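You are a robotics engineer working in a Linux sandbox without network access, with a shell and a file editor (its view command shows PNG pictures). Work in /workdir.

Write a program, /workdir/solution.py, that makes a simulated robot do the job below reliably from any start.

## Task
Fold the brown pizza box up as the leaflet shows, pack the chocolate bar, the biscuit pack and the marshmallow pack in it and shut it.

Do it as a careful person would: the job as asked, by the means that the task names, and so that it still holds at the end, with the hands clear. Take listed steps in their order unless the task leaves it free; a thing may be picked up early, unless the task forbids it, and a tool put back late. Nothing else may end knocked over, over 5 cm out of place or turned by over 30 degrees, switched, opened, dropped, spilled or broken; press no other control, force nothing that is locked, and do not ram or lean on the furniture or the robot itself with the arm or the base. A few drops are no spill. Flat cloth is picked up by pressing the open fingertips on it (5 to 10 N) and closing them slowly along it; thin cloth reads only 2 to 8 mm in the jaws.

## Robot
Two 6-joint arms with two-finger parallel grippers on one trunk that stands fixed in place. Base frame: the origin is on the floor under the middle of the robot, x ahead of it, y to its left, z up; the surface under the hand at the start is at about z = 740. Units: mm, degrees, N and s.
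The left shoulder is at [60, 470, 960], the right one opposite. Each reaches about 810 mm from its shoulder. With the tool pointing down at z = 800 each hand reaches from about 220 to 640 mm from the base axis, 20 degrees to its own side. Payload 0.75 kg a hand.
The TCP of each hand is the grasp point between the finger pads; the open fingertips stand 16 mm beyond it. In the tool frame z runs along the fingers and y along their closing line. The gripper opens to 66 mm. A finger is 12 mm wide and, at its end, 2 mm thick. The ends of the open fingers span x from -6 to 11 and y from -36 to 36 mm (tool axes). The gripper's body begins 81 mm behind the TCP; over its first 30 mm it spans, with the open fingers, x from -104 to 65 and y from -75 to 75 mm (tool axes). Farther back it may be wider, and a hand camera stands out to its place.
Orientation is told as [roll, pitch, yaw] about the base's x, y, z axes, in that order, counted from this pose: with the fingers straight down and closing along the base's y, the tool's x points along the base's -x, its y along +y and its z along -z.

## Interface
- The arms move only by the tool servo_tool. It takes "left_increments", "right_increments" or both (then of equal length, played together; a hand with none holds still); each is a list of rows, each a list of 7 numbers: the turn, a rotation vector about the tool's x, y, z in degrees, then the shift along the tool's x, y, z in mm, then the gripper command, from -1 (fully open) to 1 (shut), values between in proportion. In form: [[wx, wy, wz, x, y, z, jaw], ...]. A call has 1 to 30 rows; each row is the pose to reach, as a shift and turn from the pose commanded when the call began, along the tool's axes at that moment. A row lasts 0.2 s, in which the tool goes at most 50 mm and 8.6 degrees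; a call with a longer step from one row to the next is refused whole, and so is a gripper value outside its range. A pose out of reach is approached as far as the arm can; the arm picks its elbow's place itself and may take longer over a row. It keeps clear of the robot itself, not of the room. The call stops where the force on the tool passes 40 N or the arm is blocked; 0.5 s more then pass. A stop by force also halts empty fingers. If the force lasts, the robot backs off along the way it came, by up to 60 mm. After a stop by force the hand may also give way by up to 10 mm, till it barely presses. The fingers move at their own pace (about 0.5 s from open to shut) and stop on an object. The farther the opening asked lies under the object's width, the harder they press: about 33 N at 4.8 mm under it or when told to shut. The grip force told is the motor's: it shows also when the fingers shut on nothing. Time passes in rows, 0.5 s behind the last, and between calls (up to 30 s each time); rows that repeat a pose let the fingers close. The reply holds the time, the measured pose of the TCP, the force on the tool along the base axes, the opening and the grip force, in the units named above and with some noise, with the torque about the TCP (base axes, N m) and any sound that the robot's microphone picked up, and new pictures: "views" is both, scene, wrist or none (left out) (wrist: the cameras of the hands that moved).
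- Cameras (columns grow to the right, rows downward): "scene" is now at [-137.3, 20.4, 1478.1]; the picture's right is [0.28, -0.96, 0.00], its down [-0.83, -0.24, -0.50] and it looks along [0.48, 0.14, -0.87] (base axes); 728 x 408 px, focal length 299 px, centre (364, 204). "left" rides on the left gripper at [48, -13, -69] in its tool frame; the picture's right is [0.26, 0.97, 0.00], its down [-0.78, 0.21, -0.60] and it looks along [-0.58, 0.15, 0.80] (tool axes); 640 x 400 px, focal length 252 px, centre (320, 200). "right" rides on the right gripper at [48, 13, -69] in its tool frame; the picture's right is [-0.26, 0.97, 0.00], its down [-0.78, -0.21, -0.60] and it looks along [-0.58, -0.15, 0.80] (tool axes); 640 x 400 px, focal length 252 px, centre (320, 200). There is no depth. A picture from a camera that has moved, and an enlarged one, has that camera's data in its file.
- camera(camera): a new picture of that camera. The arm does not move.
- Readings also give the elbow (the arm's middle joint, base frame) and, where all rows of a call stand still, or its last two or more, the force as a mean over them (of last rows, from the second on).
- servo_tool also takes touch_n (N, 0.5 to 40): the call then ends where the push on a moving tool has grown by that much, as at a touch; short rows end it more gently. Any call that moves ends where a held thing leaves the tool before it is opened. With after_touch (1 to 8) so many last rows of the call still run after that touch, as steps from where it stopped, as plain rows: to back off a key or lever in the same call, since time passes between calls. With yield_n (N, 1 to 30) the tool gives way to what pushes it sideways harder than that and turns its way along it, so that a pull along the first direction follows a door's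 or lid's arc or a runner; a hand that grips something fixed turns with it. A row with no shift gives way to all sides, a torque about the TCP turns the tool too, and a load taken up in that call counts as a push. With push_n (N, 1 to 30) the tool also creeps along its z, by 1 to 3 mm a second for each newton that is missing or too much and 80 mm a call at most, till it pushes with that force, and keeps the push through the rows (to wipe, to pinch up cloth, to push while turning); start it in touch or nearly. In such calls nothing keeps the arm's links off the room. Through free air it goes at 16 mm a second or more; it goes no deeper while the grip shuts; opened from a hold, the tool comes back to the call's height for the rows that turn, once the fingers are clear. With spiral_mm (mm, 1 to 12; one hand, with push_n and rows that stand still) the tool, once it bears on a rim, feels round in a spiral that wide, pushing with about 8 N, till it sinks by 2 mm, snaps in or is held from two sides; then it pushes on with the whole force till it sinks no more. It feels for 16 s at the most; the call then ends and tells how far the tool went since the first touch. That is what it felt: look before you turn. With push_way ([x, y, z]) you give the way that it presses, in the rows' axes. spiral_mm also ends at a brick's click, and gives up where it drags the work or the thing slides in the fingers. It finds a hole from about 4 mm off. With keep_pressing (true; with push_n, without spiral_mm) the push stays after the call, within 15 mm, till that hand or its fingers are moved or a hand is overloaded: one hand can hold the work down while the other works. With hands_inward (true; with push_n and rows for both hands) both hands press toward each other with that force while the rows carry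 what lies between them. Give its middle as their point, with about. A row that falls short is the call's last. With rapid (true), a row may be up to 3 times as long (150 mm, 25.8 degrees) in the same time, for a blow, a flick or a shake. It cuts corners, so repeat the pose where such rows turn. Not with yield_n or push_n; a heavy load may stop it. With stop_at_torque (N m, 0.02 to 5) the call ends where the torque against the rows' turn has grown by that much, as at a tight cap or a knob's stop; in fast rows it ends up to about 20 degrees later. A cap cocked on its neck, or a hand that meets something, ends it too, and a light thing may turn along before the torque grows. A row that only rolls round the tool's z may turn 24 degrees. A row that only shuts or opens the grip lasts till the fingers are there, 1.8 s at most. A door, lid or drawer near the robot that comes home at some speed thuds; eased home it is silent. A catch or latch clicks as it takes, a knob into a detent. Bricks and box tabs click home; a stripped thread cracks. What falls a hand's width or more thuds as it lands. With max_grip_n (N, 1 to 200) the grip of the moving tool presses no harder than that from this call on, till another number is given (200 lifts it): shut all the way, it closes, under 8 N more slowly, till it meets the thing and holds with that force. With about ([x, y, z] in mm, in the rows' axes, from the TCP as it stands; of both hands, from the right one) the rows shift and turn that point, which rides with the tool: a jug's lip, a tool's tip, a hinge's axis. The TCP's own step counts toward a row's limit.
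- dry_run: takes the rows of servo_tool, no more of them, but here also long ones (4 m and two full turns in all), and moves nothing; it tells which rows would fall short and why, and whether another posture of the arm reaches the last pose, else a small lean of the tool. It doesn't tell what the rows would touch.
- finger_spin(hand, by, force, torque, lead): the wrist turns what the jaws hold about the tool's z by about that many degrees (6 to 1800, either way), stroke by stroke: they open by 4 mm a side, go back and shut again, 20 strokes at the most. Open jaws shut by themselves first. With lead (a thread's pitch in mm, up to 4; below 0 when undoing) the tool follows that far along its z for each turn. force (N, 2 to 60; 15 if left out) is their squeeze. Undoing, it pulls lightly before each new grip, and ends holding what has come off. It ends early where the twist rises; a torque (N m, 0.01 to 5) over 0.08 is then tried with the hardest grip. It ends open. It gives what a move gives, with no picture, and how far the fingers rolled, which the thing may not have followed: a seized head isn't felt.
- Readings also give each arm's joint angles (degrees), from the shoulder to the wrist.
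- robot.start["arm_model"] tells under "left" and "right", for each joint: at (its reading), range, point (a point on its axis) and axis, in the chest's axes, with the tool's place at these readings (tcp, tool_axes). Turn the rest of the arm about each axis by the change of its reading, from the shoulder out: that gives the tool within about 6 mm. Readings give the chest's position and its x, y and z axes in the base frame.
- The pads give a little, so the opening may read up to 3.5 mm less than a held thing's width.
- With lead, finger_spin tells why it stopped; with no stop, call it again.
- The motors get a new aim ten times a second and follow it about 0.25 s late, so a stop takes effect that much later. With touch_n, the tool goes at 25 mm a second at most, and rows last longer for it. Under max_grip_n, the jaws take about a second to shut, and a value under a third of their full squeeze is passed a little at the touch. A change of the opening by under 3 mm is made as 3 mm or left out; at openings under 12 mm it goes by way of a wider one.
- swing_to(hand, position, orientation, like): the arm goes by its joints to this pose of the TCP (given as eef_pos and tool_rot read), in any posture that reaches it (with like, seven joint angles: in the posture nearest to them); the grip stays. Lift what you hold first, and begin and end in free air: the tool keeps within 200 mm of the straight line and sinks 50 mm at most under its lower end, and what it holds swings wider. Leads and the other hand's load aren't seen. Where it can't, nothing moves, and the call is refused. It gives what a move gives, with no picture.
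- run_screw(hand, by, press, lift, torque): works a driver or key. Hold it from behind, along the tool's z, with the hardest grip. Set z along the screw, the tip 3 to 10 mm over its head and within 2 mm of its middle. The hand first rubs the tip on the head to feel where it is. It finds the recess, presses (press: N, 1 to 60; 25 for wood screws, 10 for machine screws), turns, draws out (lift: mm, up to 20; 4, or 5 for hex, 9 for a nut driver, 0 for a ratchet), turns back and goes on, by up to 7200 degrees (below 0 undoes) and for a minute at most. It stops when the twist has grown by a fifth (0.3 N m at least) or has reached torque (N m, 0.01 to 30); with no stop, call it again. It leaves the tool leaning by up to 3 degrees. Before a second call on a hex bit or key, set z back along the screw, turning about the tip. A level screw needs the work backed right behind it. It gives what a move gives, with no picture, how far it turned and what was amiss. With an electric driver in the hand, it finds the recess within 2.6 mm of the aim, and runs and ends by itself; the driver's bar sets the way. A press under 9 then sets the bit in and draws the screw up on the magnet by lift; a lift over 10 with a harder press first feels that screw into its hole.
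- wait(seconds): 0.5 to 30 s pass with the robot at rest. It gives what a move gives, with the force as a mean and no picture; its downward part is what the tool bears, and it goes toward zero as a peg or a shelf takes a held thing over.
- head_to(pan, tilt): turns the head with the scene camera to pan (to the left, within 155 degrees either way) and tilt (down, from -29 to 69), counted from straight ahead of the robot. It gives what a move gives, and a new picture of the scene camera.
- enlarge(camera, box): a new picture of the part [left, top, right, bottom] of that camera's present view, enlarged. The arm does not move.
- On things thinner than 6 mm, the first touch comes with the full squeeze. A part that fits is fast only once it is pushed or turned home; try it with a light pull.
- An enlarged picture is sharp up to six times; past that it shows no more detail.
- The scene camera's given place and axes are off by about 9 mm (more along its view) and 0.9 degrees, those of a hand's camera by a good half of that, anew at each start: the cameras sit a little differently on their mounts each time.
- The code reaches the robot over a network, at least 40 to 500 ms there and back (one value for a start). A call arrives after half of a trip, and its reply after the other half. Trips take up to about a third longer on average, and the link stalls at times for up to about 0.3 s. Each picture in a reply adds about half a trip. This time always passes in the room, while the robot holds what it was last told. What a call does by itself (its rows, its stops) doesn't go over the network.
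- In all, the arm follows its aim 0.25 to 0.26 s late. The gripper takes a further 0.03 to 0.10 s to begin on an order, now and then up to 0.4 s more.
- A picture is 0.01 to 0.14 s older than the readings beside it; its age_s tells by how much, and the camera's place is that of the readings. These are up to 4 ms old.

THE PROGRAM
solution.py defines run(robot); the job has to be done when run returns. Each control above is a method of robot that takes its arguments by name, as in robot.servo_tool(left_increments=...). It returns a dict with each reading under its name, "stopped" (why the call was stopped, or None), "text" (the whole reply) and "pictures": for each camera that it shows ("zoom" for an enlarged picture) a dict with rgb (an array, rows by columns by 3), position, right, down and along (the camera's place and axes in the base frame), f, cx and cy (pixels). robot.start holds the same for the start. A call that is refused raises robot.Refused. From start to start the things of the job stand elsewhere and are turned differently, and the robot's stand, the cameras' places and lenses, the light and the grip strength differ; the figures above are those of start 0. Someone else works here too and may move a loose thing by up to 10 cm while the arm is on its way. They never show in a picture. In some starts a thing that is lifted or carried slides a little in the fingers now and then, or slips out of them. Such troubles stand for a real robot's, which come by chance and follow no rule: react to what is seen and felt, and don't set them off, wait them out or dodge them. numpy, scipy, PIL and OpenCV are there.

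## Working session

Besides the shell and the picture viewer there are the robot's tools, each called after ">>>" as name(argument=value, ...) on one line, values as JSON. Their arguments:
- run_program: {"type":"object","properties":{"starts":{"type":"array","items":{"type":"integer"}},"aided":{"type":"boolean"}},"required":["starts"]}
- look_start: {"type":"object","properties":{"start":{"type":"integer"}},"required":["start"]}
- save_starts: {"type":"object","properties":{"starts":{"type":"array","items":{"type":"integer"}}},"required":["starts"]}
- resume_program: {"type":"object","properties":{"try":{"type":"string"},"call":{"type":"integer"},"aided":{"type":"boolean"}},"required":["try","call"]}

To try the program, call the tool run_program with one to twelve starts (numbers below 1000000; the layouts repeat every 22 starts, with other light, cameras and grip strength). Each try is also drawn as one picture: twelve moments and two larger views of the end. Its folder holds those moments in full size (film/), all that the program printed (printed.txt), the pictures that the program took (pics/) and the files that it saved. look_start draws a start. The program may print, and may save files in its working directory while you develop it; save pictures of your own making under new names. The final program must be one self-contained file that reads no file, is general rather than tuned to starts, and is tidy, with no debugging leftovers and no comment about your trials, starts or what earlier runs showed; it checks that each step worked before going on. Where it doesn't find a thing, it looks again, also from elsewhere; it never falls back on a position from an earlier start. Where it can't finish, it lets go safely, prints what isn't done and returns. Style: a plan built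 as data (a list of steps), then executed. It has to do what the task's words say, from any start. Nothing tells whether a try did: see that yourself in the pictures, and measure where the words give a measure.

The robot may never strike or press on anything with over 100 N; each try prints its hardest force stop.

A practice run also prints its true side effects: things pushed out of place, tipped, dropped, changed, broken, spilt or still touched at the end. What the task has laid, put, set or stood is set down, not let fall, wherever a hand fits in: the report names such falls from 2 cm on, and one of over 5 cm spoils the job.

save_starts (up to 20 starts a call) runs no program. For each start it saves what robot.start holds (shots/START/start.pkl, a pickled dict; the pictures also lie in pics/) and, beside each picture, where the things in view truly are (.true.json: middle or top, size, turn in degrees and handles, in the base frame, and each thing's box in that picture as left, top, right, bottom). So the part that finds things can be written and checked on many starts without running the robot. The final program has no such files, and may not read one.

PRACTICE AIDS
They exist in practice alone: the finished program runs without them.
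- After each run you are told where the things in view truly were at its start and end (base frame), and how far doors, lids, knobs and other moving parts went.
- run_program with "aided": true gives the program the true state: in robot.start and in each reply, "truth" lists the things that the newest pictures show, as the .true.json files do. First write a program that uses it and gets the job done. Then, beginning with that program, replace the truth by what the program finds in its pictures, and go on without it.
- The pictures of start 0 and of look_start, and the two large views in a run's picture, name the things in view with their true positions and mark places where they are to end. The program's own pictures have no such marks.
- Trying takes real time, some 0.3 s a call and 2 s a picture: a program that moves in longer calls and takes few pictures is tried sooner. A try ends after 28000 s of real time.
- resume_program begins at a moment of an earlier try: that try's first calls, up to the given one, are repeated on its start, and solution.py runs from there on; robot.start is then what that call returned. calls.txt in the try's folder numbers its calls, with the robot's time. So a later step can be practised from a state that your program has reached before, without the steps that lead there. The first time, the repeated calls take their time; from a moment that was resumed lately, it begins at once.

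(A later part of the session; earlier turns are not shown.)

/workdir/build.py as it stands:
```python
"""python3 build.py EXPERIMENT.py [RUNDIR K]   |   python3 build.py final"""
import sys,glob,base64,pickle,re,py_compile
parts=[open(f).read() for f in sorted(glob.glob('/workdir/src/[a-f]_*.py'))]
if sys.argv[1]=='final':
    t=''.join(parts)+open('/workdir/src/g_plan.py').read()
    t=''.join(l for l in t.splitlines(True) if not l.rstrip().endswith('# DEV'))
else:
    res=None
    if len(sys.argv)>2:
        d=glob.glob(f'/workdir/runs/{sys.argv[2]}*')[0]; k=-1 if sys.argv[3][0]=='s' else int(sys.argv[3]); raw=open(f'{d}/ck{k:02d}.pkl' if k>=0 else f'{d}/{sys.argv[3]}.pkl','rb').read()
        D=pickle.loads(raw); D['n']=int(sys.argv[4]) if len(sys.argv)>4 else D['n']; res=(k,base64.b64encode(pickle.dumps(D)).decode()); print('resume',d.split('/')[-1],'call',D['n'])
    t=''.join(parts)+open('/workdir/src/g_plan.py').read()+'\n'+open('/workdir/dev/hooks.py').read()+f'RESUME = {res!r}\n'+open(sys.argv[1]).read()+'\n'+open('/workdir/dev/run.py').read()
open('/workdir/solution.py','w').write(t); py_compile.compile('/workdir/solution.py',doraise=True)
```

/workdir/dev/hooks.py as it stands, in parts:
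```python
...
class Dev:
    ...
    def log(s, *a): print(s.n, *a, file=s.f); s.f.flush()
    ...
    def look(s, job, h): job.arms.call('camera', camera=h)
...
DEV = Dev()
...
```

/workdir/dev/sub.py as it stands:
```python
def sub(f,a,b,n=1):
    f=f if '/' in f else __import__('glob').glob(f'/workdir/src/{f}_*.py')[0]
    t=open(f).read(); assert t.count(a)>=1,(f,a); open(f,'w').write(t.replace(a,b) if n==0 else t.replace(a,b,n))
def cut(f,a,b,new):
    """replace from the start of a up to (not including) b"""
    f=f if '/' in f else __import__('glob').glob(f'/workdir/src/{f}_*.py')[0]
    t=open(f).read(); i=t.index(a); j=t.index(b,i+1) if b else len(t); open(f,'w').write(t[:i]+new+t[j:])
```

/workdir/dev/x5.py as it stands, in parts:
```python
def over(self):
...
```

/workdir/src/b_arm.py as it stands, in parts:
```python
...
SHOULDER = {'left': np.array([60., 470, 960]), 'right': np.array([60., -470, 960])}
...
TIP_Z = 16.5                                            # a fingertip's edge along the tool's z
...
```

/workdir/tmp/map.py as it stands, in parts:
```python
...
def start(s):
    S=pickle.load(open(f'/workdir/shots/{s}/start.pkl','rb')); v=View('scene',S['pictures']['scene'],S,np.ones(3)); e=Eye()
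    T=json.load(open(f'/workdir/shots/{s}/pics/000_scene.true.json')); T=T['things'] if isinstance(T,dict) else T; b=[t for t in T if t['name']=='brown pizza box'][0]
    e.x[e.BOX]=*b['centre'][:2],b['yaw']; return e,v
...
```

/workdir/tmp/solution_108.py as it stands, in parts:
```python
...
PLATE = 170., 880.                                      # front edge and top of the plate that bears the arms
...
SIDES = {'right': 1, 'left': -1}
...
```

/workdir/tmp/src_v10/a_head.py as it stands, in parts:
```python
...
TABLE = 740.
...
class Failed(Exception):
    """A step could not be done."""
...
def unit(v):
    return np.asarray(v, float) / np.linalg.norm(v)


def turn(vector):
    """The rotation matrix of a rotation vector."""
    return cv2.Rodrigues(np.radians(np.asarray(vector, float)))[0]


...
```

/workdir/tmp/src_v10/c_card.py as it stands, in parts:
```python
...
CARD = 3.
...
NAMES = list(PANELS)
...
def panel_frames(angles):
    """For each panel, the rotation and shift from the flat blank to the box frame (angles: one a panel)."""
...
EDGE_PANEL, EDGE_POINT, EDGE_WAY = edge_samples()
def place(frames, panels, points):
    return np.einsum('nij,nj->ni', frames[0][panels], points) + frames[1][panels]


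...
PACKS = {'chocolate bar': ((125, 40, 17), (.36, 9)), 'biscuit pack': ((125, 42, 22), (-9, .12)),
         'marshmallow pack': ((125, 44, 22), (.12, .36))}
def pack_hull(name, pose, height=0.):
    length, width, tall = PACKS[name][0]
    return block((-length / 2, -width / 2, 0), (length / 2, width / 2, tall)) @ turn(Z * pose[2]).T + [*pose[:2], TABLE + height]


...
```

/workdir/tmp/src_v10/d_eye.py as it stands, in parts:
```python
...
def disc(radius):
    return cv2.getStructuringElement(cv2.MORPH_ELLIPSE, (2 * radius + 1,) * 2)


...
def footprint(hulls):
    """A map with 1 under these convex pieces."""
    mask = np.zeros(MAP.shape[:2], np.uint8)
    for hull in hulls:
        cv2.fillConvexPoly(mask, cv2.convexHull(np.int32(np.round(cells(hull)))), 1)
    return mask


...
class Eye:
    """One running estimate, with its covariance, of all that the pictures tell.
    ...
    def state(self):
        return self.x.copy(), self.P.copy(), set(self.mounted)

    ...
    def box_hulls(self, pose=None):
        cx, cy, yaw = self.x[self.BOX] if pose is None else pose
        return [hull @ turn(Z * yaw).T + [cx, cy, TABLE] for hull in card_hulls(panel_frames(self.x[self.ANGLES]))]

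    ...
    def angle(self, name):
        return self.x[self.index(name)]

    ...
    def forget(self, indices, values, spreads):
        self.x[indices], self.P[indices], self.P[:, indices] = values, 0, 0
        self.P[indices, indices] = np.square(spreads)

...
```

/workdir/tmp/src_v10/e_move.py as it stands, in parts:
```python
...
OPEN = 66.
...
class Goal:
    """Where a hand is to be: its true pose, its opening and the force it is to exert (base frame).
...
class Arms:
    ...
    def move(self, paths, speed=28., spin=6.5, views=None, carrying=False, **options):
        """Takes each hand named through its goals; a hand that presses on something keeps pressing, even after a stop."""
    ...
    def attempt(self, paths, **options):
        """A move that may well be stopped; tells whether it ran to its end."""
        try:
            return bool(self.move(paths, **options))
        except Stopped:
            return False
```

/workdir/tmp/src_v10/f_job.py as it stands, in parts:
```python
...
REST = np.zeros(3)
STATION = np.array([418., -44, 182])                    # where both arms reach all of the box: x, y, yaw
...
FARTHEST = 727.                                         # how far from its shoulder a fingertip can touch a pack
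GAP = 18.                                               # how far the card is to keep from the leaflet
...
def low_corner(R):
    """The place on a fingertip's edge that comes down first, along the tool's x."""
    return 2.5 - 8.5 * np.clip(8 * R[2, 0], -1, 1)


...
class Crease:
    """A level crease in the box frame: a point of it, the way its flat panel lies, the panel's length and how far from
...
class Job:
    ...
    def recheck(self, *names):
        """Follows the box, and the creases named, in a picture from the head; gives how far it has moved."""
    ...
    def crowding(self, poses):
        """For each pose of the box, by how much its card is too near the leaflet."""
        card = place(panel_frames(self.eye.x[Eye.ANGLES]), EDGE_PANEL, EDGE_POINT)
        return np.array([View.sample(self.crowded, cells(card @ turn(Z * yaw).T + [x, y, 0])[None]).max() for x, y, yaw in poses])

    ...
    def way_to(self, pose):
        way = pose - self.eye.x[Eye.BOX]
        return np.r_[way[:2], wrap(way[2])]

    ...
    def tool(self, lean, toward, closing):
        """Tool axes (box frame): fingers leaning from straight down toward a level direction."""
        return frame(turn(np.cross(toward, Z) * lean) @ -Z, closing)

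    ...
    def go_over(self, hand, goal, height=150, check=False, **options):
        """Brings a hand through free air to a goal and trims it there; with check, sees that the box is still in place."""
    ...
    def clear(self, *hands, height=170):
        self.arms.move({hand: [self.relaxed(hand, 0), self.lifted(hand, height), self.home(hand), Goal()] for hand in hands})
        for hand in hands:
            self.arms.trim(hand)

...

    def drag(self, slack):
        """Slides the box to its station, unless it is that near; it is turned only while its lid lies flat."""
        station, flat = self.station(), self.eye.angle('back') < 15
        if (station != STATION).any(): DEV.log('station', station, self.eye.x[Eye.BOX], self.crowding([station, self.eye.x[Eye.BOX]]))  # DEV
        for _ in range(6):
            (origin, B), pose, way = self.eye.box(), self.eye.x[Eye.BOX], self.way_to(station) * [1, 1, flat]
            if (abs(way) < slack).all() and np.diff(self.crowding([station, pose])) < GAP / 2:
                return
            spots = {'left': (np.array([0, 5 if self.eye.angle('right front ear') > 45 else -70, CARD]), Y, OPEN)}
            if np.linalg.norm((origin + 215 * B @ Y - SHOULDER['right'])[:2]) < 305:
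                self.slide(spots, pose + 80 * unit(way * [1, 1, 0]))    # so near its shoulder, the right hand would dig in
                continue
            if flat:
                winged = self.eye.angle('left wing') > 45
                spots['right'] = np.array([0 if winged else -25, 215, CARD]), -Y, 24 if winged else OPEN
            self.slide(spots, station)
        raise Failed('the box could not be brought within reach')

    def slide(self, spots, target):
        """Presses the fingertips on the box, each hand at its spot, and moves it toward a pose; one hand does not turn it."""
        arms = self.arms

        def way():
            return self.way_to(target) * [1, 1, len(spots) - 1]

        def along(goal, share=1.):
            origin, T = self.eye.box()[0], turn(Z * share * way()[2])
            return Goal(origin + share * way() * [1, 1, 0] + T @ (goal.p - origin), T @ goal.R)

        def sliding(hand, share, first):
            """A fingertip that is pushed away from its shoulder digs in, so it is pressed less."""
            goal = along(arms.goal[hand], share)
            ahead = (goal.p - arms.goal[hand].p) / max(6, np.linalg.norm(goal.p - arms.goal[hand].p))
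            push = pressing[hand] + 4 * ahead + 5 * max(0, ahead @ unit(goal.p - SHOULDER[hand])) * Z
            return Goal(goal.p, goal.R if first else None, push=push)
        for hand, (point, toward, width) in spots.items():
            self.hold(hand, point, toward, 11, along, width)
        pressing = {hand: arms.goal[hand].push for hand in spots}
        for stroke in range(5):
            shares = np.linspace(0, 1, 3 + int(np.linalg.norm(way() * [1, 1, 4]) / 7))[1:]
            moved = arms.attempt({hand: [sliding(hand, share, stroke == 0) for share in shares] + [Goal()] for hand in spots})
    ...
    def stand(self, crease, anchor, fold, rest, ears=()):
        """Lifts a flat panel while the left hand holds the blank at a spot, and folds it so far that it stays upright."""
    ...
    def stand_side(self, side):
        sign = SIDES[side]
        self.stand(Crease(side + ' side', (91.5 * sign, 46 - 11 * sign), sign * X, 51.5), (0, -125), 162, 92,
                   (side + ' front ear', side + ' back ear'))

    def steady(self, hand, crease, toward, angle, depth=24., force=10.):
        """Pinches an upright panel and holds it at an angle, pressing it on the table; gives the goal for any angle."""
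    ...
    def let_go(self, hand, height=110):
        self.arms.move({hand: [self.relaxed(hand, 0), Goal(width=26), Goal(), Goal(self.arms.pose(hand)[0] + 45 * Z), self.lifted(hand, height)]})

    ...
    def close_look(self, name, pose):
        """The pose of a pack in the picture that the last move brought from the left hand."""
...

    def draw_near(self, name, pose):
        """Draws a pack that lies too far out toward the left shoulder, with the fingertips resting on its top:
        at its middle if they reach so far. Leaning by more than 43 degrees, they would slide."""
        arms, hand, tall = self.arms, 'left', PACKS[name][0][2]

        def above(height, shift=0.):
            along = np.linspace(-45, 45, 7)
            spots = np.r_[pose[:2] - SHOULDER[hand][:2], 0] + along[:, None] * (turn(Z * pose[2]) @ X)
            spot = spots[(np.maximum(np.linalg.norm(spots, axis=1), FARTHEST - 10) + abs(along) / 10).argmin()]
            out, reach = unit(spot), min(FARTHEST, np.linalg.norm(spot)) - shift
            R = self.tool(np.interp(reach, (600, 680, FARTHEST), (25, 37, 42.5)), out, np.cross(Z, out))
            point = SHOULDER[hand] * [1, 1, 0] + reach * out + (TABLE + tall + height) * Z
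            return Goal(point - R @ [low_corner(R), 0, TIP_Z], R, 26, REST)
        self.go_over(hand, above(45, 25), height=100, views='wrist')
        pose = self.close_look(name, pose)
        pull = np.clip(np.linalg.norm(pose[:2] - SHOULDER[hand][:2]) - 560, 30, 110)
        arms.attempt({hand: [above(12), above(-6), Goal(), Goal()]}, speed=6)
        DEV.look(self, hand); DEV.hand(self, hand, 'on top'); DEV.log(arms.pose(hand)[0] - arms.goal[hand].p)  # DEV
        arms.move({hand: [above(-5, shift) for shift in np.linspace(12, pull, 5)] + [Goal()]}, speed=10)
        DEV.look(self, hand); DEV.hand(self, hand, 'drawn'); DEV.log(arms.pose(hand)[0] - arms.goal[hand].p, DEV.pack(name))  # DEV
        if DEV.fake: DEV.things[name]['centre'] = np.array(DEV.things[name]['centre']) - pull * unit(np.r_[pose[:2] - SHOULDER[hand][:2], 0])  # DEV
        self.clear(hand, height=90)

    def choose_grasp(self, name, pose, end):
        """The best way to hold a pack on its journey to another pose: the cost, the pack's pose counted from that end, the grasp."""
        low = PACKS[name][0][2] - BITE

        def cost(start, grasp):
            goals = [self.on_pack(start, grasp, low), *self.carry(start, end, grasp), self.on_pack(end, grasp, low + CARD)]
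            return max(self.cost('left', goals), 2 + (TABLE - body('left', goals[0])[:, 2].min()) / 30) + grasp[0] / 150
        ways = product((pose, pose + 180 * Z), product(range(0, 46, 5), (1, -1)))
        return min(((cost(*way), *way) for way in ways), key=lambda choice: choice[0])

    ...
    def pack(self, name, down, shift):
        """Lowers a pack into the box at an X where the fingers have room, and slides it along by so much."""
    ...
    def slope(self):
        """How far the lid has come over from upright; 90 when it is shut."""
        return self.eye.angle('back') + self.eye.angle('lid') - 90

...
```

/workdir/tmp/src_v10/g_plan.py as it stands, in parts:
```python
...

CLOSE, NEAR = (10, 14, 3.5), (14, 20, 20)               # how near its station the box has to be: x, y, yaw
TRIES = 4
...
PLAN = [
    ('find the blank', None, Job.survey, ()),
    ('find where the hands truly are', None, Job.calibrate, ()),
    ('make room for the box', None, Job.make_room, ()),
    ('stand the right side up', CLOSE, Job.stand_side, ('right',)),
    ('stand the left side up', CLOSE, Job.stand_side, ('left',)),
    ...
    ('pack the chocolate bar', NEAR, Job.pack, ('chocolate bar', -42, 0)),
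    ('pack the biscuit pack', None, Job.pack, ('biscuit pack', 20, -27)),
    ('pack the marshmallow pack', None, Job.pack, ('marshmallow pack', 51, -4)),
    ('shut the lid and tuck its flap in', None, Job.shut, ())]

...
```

```bash
cd /workdir && cp -r src tmp/src_v11 && cat > tmp/e.py <<'E'
exec(open('dev/sub.py').read())
cut('f','    def drag(self, slack):','        def sliding(hand, share, first):','''    def drag(self, slack):
        """Brings the box to its station, unless it is that near or its lid is on the way over."""
        station = self.station()
        if (station != STATION).any(): DEV.log('station', station, self.eye.x[Eye.BOX], self.crowding([station, self.eye.x[Eye.BOX]]))  # DEV
        for _ in range(6):
            (origin, B), pose, way = self.eye.box(), self.eye.x[Eye.BOX], self.way_to(station)
            if self.slope() > 15 or (abs(way) < slack).all() and np.diff(self.crowding([station, pose])) < GAP / 2:
                return
            spots = {'left': (np.array([0, 5 if self.eye.angle('right front ear') > 45 else -70, CARD]), Y, OPEN)}
            if self.begun or self.eye.angle('back') >= 15:
                self.haul(station)
            elif np.linalg.norm((origin + 215 * B @ Y - SHOULDER['right'])[:2]) < 305:
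                self.slide(spots, pose + 80 * unit(way * [1, 1, 0]))    # so near its shoulder, the right hand would dig in
            else:
                winged = self.eye.angle('left wing') > 45
                spots['right'] = np.array([0 if winged else -25, 215, CARD]), -Y, 24 if winged else OPEN
                self.slide(spots, station)
        raise Failed('the box could not be brought within reach')

    def shifted(self, goal, way):
        """Where a hand at this goal is taken when the box is shifted and turned by so much."""
        origin, T = self.eye.box()[0], turn(Z * way[2])
        return Goal(origin + way * [1, 1, 0] + T @ (goal.p - origin), T @ goal.R)

    def haul(self, target):
        """Pinches the near side wall of the finished tray, above any packs, and takes the box to a pose by it."""
        self.steady('left', Crease('right side', (91.5, -40), X, 51.5), Y, 90, 20, 2)
        goal, way = self.arms.goal['left'], self.way_to(target)
        self.arms.move({'left': [self.shifted(goal, part) for part in np.linspace(way / 8, way, 8)] + [Goal(), Goal()]}, speed=8, spin=2)
        self.eye.forget(Eye.BOX, self.eye.x[Eye.BOX] + way, [4, 4, 2])
        DEV.hand(self, 'left', 'hauled', 'right side')  # DEV
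        self.let_go('left')
        self.clear('left')
        self.recheck()
        DEV.state(self, 'hauled')  # DEV

    def slide(self, spots, target):
        """Presses the fingertips on the box, each hand at its spot, and moves it toward a pose; one hand does not turn it."""
        arms = self.arms

        def way():
            return self.way_to(target) * [1, 1, len(spots) - 1]

        def along(goal, share=1.):
            return self.shifted(goal, share * way())

''')
sub('f',"""        self.stand(Crease(side + ' side', (91.5 * sign, 46 - 11 * sign), sign * X, 51.5), (0, -125), 162, 92,
                   (side + ' front ear', side + ' back ear'))""","""        crease = Crease(side + ' side', (91.5 * sign, 46 - 11 * sign), sign * X, 51.5, {'right': 40, 'left': 33}[side])
        self.stand(crease, (0, -125), 162, 92, (side + ' front ear', side + ' back ear'))""")
cut('f','    def draw_near(self, name, pose):','    def choose_grasp','''    def way_past(self, name, pose, pull):
        """The direction, as nearly toward the left shoulder as can be, in which a pack slides so far clear of the box."""
        box, inward = cv2.dilate(footprint(self.eye.box_hulls()), disc(5)), unit(np.r_[SHOULDER['left'][:2] - pose[:2], 0])

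        def cost(veer):
            swept = np.vstack([pack_hull(name, pose + shift * turn(Z * veer) @ inward) for shift in (12, pull)])
            return (footprint([swept]) & box).sum() + abs(veer) / 5
        return turn(Z * min(range(-60, 61, 10), key=cost)) @ inward

    def draw_near(self, name, pose):
        """Draws a pack that lies too far out toward the left shoulder, with the fingertips resting on its top:
        at its middle if they reach so far. Leaning by more than 43 degrees, they would slide."""
        arms, hand, tall = self.arms, 'left', PACKS[name][0][2]

        def above(height, shift=REST, short=0.):
            along = np.linspace(-45, 45, 7)
            spots = np.r_[pose[:2] - SHOULDER[hand][:2], 0] + along[:, None] * (turn(Z * pose[2]) @ X)
            spot = spots[(np.maximum(np.linalg.norm(spots, axis=1), FARTHEST - 10) + abs(along) / 10).argmin()]
            spot = unit(spot) * (min(FARTHEST, np.linalg.norm(spot)) - short) + shift
            out = unit(spot)
            R = self.tool(np.interp(spot @ out, (600, 680, FARTHEST), (25, 37, 42.5)), out, np.cross(Z, out))
            point = SHOULDER[hand] * [1, 1, 0] + spot + (TABLE + tall + height) * Z
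            return Goal(point - R @ [low_corner(R), 0, TIP_Z], R, 26, REST)
        self.go_over(hand, above(45, short=25), height=100, views='wrist')
        pose = self.close_look(name, pose)
        pull = np.clip(np.linalg.norm(pose[:2] - SHOULDER[hand][:2]) - 560, 30, 110)
        way = self.way_past(name, pose, pull)
        arms.attempt({hand: [above(12), above(-6), Goal(), Goal()]}, speed=6)
        DEV.look(self, hand); DEV.hand(self, hand, 'on top'); DEV.log(arms.pose(hand)[0] - arms.goal[hand].p, pull * way)  # DEV
        arms.move({hand: [above(-5, shift * way) for shift in np.linspace(12, pull, 5)] + [Goal()]}, speed=10)
        DEV.look(self, hand); DEV.hand(self, hand, 'drawn'); DEV.log(arms.pose(hand)[0] - arms.goal[hand].p, DEV.pack(name))  # DEV
        if DEV.fake: DEV.things[name]['centre'] = np.array(DEV.things[name]['centre']) + pull * way  # DEV
        self.clear(hand, height=90)
        if self.recheck() > 25:
            raise Failed('the box has moved')

''')
sub('g',"(14, 20, 20)  ","(24, 26, 8)   ")
sub('g',"('pack the biscuit pack', None,","('pack the biscuit pack', NEAR,")
sub('g',"('pack the marshmallow pack', None,","('pack the marshmallow pack', NEAR,")
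sub('g',"tuck its flap in', None,","tuck its flap in', NEAR,")
E
python3 tmp/e.py && cat > dev/x111.py <<'E'
import os
_shut = Job.shut
def shut(job):
    job.eye.x[Eye.BOX] = eval(os.environ['AT']); _shut(job)
PLAN[18] = ('shut', None, shut, ())
E
python3 build.py dev/x111.py && for at in 434,-30,177 418,-36,182 430,-36,186 442,-36,190 418,-60,182 442,-60,190 400,-18,196 394,-10,174; do (AT=$at G=TROUBLE python3 dev/fake8.py | tr '\n' ' ' | sed "s/^/$at /" | cut -c1-330; echo) & done; wait
```

```text
418,-36,182  [] card -19 | reach 1:16r6 3:18r6 4:14rr 11:11rf 12:19l6 13:19l6 14:16r6 17:20l6 18:19r6 | leaf 9.5:5edge@245 11:21r@311 12:15r@326 | 309r:far592 

400,-18,196  [] card -19 | reach 1:16r6 3:18r6 4:14rr 11:11rf 12:19l6 13:19l6 14:16r6 17:20l6 | leaf 9.5:5edge@245 11:21r@311 12:15r@326 18:-26r@516 | 309r:far592 

442,-36,190  [] card -19 | reach 1:16r6 3:18r6 4:14rr 11:11rf 12:19l6 13:19l6 14:16r6 17:20l6 | leaf 9.5:5edge@245 11:21r@311 12:15r@326 18:-37r@516 | 309r:far592 

434,-30,177  [] card -19 | reach 1:16r6 3:18r6 4:14rr 11:11rf 12:19l6 13:19l6 14:16r6 17:20l6 18:19r6 | leaf 9.5:5edge@245 11:21r@311 12:15r@326 | 309r:far592 

442,-60,190  [] card -19 | reach 1:16r6 3:18r6 4:14rr 11:11rf 12:19l6 13:19l6 14:16r6 17:20l6 | leaf 9.5:5edge@245 11:21r@311 12:15r@326 18:-47r@516 | 309r:far592 

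418,-60,182  [] card -19 | reach 1:16r6 3:18r6 4:14rr 11:11rf 12:19l6 13:19l6 14:16r6 17:20l6 18:19r6 | leaf 9.5:5edge@245 11:21r@311 12:15r@326 18:13r@516 | 309r:far592 

430,-36,186  [] card -19 | reach 1:16r6 3:18r6 4:14rr 11:11rf 12:19l6 13:19l6 14:16r6 17:20l6 | leaf 9.5:5edge@245 11:21r@311 12:15r@326 18:3r@516 | 309r:far592 

394,-10,174  [] card -19 | reach 1:16r6 3:18r6 4:14rr 11:11rf 12:19l6 13:19l6 14:16r6 17:20l6 | leaf 9.5:5edge@245 11:21r@311 12:15r@326 | 309r:far592 
```

```bash
cd /workdir && cat > tmp/e.py <<'E'
exec(open('dev/sub.py').read())
sub('f','''        """For each pose of the box, by how much its card is too near the leaflet."""
        card = place(panel_frames(self.eye.x[Eye.ANGLES]), EDGE_PANEL, EDGE_POINT)
''','''        """For each pose of the box, by how much its card is too near the leaflet; the lid counts as laid out flat,
        which leaves room for the hand that takes it over."""
        card = place(panel_frames(self.eye.x[Eye.ANGLES] * ~np.isin(NAMES, ('back', 'lid'))), EDGE_PANEL, EDGE_POINT)
''')
E
python3 tmp/e.py && cat > dev/x111.py <<'E'
import os
def displace(job):
    job.eye.x[Eye.BOX] = eval(os.environ['AT'])
PLAN.insert(18, ('displace', None, displace, ()))
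E
python3 build.py dev/x111.py && for at in 434,-30,177 418,-36,182 430,-36,186 424,-34,181 418,-52,178 400,-18,196 500,-80,182 330,0,170 440,-18,186 ; do (AT=$at G="TROUBLE|hauled box" python3 dev/fake8.py | tr '\n' ' ' | sed "s/^/$at /; s/  */ /g; s/ rfe.*\[\] card/ card/; s/reach.*14:16r6//" | cut -c1-230; echo) & done | grep .; wait
cat > dev/x112.py <<'E'
OFF = {}
def displace(job):
    k = int(abs(job.arms.robot.start['left_eef_pos'][0]) * 10) % 6
    off = [(-20, 30, 16), (45, -30, -12), (-60, 20, 10), (30, 50, 20), (-30, -50, -18), (50, 20, 6)][k]
    DEV.log('displace', off); job.haul(job.station() + off)
PLAN.insert(18, ('displace', None, displace, ()))
PLAN.insert(16, ('displace', None, displace, ()))
E
python3 build.py dev/x112.py && (for k in 0 1 2; do K=$k python3 dev/fake2.py $(seq $((k*7)) $((k*7+7))) & done; wait) 2>&1 | cut -c1-150 | sort -k2 -n | uniq | head -30
```

```text
434,-30,177 [] card -19 |  17:20l6 19:19r6 | leaf 9.5:5edge@245 11:21r@311 12:15r@326 | 309r:far592 
430,-36,186 519 hauled box [418. -28. 178.] 0 [353.0, -161.0, 741.0] 155.0 0 front 90~1/nan rim 90~1/nan inner 90~1/nan back 30~20/nan flap 56~8/nan rs 90~2/nan card -19 |  17:20l6 19:18r6 | leaf 9.5:5edge@245 11:21r@311 12:15r@32
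424,-34,181 519 hauled box [418. -28. 178.] 0 [353.0, -161.0, 741.0] 155.0 0 front 90~1/nan rim 90~1/nan inner 90~1/nan back 30~20/nan flap 56~8/nan rs 90~2/nan card -19 |  17:20l6 19:18r6 | leaf 9.5:5edge@245 11:21r@311 12:15r@32
418,-52,178 519 hauled box [418. -28. 178.] 0 [353.0, -161.0, 741.0] 155.0 0 front 90~1/nan rim 90~1/nan inner 90~1/nan back 30~20/nan flap 56~8/nan rs 90~2/nan card -19 |  17:20l6 19:18r6 | leaf 9.5:5edge@245 11:21r@311 12:15r@32
500,-80,182 519 hauled box [418. -28. 178.] 0 [353.0, -161.0, 741.0] 155.0 0 front 90~1/nan rim 90~1/nan inner 90~1/nan back 30~20/nan flap 56~8/nan rs 90~2/nan card -19 |  17:20l6 19:18r6 | leaf 9.5:5edge@245 11:21r@311 12:15r@32
400,-18,196 519 hauled box [418. -28. 178.] 0 [353.0, -161.0, 741.0] 155.0 0 front 90~1/nan rim 90~1/nan inner 90~1/nan back 30~20/nan flap 56~8/nan rs 90~2/nan card -19 |  17:20l6 19:18r6 | leaf 9.5:5edge@245 11:21r@311 12:15r@32
418,-36,182 519 hauled box [418. -28. 178.] 0 [353.0, -161.0, 741.0] 155.0 0 front 90~1/nan rim 90~1/nan inner 90~1/nan back 30~20/nan flap 56~8/nan rs 90~2/nan card -19 |  17:20l6 19:18r6 | leaf 9.5:5edge@245 11:21r@311 12:15r@32
440,-18,186 519 hauled box [418. -28. 178.] 0 [353.0, -161.0, 741.0] 155.0 0 front 90~1/nan rim 90~1/nan inner 90~1/nan back 30~20/nan flap 56~8/nan rs 90~2/nan card -19 |  17:20l6 19:17l6 | leaf 9.5:5edge@245 11:21r@311 12:15r@32
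330,0,170 519 hauled box [418. -28. 178.] 0 [353.0, -161.0, 741.0] 155.0 0 front 90~1/nan rim 90~1/nan inner 90~1/nan back 30~20/nan flap 56~8/nan rs 90~2/nan card -19 |  17:20l6 19:11lP | leaf 9.5:5edge@245 11:21r@311 12:15r@326 
start 0 calls 542 pics 179 s 850  
start 1 calls 540 pics 179 s 848 1r:far596 1
start 2 calls 539 pics 179 s 843  
start 3 calls 547 pics 184 s 861  
start 4 calls 541 pics 179 s 844  
start 5 calls 540 pics 179 s 843  
start 6 calls 540 pics 179 s 851 1r:far595 451l:plate 452l:plate 455l:plate 457l:plate 489l:plate 490l:plate 493l:plate 495l:plate 9
start 7 calls 539 pics 179 s 840 440l:far594 442l:far593 445l:far595 3
start 8 calls 581 pics 203 s 916 309r:far592 1
start 9 calls 540 pics 179 s 844 1r:far598 1
start 10 calls 539 pics 179 s 838  
start 11 calls 539 pics 179 s 840 1r:far592 1
start 12 calls 546 pics 184 s 855  
start 13 calls 539 pics 179 s 842 1r:far592 1
start 14 calls 539 pics 179 s 847  
start 15 calls 547 pics 184 s 862  
start 16 calls 539 pics 179 s 849 1r:far599 449l:plate 450l:plate 453l:plate 455l:plate 488l:plate 489l:plate 492l:plate 494l:plate 9
start 17 calls 547 pics 184 s 859 450l:plate 451l:plate 454l:plate 456l:plate 496l:plate 497l:plate 500l:plate 502l:plate 8
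start 18 calls 540 pics 179 s 850  
start 19 calls 540 pics 179 s 850 450l:plate 451l:plate 454l:plate 456l:plate 489l:plate 490l:plate 493l:plate 495l:plate 8
start 20 calls 540 pics 179 s 851  
start 21 calls 547 pics 184 s 861 449l:plate 450l:plate 453l:plate 455l:plate 496l:plate 497l:plate 500l:plate 502l:plate 8
```

```bash
cd /workdir && cat > tmp/e.py <<'E'
exec(open('dev/sub.py').read())
sub('f','''        """Pinches the near side wall of the finished tray, above any packs, and takes the box to a pose by it."""
        self.steady('left', Crease('right side', (91.5, -40), X, 51.5), Y, 90, 20, 2)
''','''        """Pinches a side wall of the finished tray, above any packs, and takes the box to a pose by it:
        the near wall, unless the hand would come too close to the plate there."""
        side = 'right' if min(self.eye.box()[0][0], target[0]) > PLATE[0] + 225 else 'left'
        self.steady('left', Crease(side + ' side', (91.5 * SIDES[side], -40), SIDES[side] * X, 51.5), Y, 90, 20, 2)
''')
sub('f',"DEV.hand(self, 'left', 'hauled', 'right side')","DEV.hand(self, 'left', 'hauled', side + ' side')")
E
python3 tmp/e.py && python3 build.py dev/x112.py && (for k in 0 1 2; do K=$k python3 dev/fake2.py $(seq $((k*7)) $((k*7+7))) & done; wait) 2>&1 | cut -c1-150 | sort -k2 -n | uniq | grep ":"
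```

```text
start 1 calls 540 pics 179 s 848 1r:far596 1
start 3 calls 547 pics 184 s 864 449l:far612,sh78 450l:far604,sh75 451l:far627,sh67 453l:far605,sh72 455l:far621,sh78 456l:far603,sh76 496l:far612,sh7
start 6 calls 540 pics 179 s 853 1r:far595 1
start 7 calls 539 pics 179 s 840 440l:far594 442l:far593 445l:far595 3
start 8 calls 581 pics 203 s 918 309r:far592 483l:far615,sh78 484l:far604,sh75 485l:far632,sh67 487l:far605,sh72 489l:far626,sh78 490l:far603,sh76 530
start 9 calls 540 pics 179 s 844 1r:far598 1
start 11 calls 539 pics 179 s 840 1r:far592 1
start 13 calls 539 pics 179 s 842 1r:far592 1
start 15 calls 547 pics 184 s 865 449l:far612,sh78 450l:far604,sh75 451l:far627,sh67 453l:far605,sh72 455l:far621,sh78 456l:far603,sh76 496l:far612,sh
start 16 calls 539 pics 179 s 852 1r:far599 1
start 18 calls 540 pics 179 s 853 450l:far612,sh78 451l:far604,sh75 452l:far627,sh67 454l:far605,sh72 456l:far621,sh78 457l:far603,sh76 489l:far612,sh
start 20 calls 540 pics 179 s 854 450l:far612,sh78 451l:far604,sh75 452l:far627,sh67 454l:far605,sh72 456l:far621,sh78 457l:far603,sh76 489l:far612,sh
```

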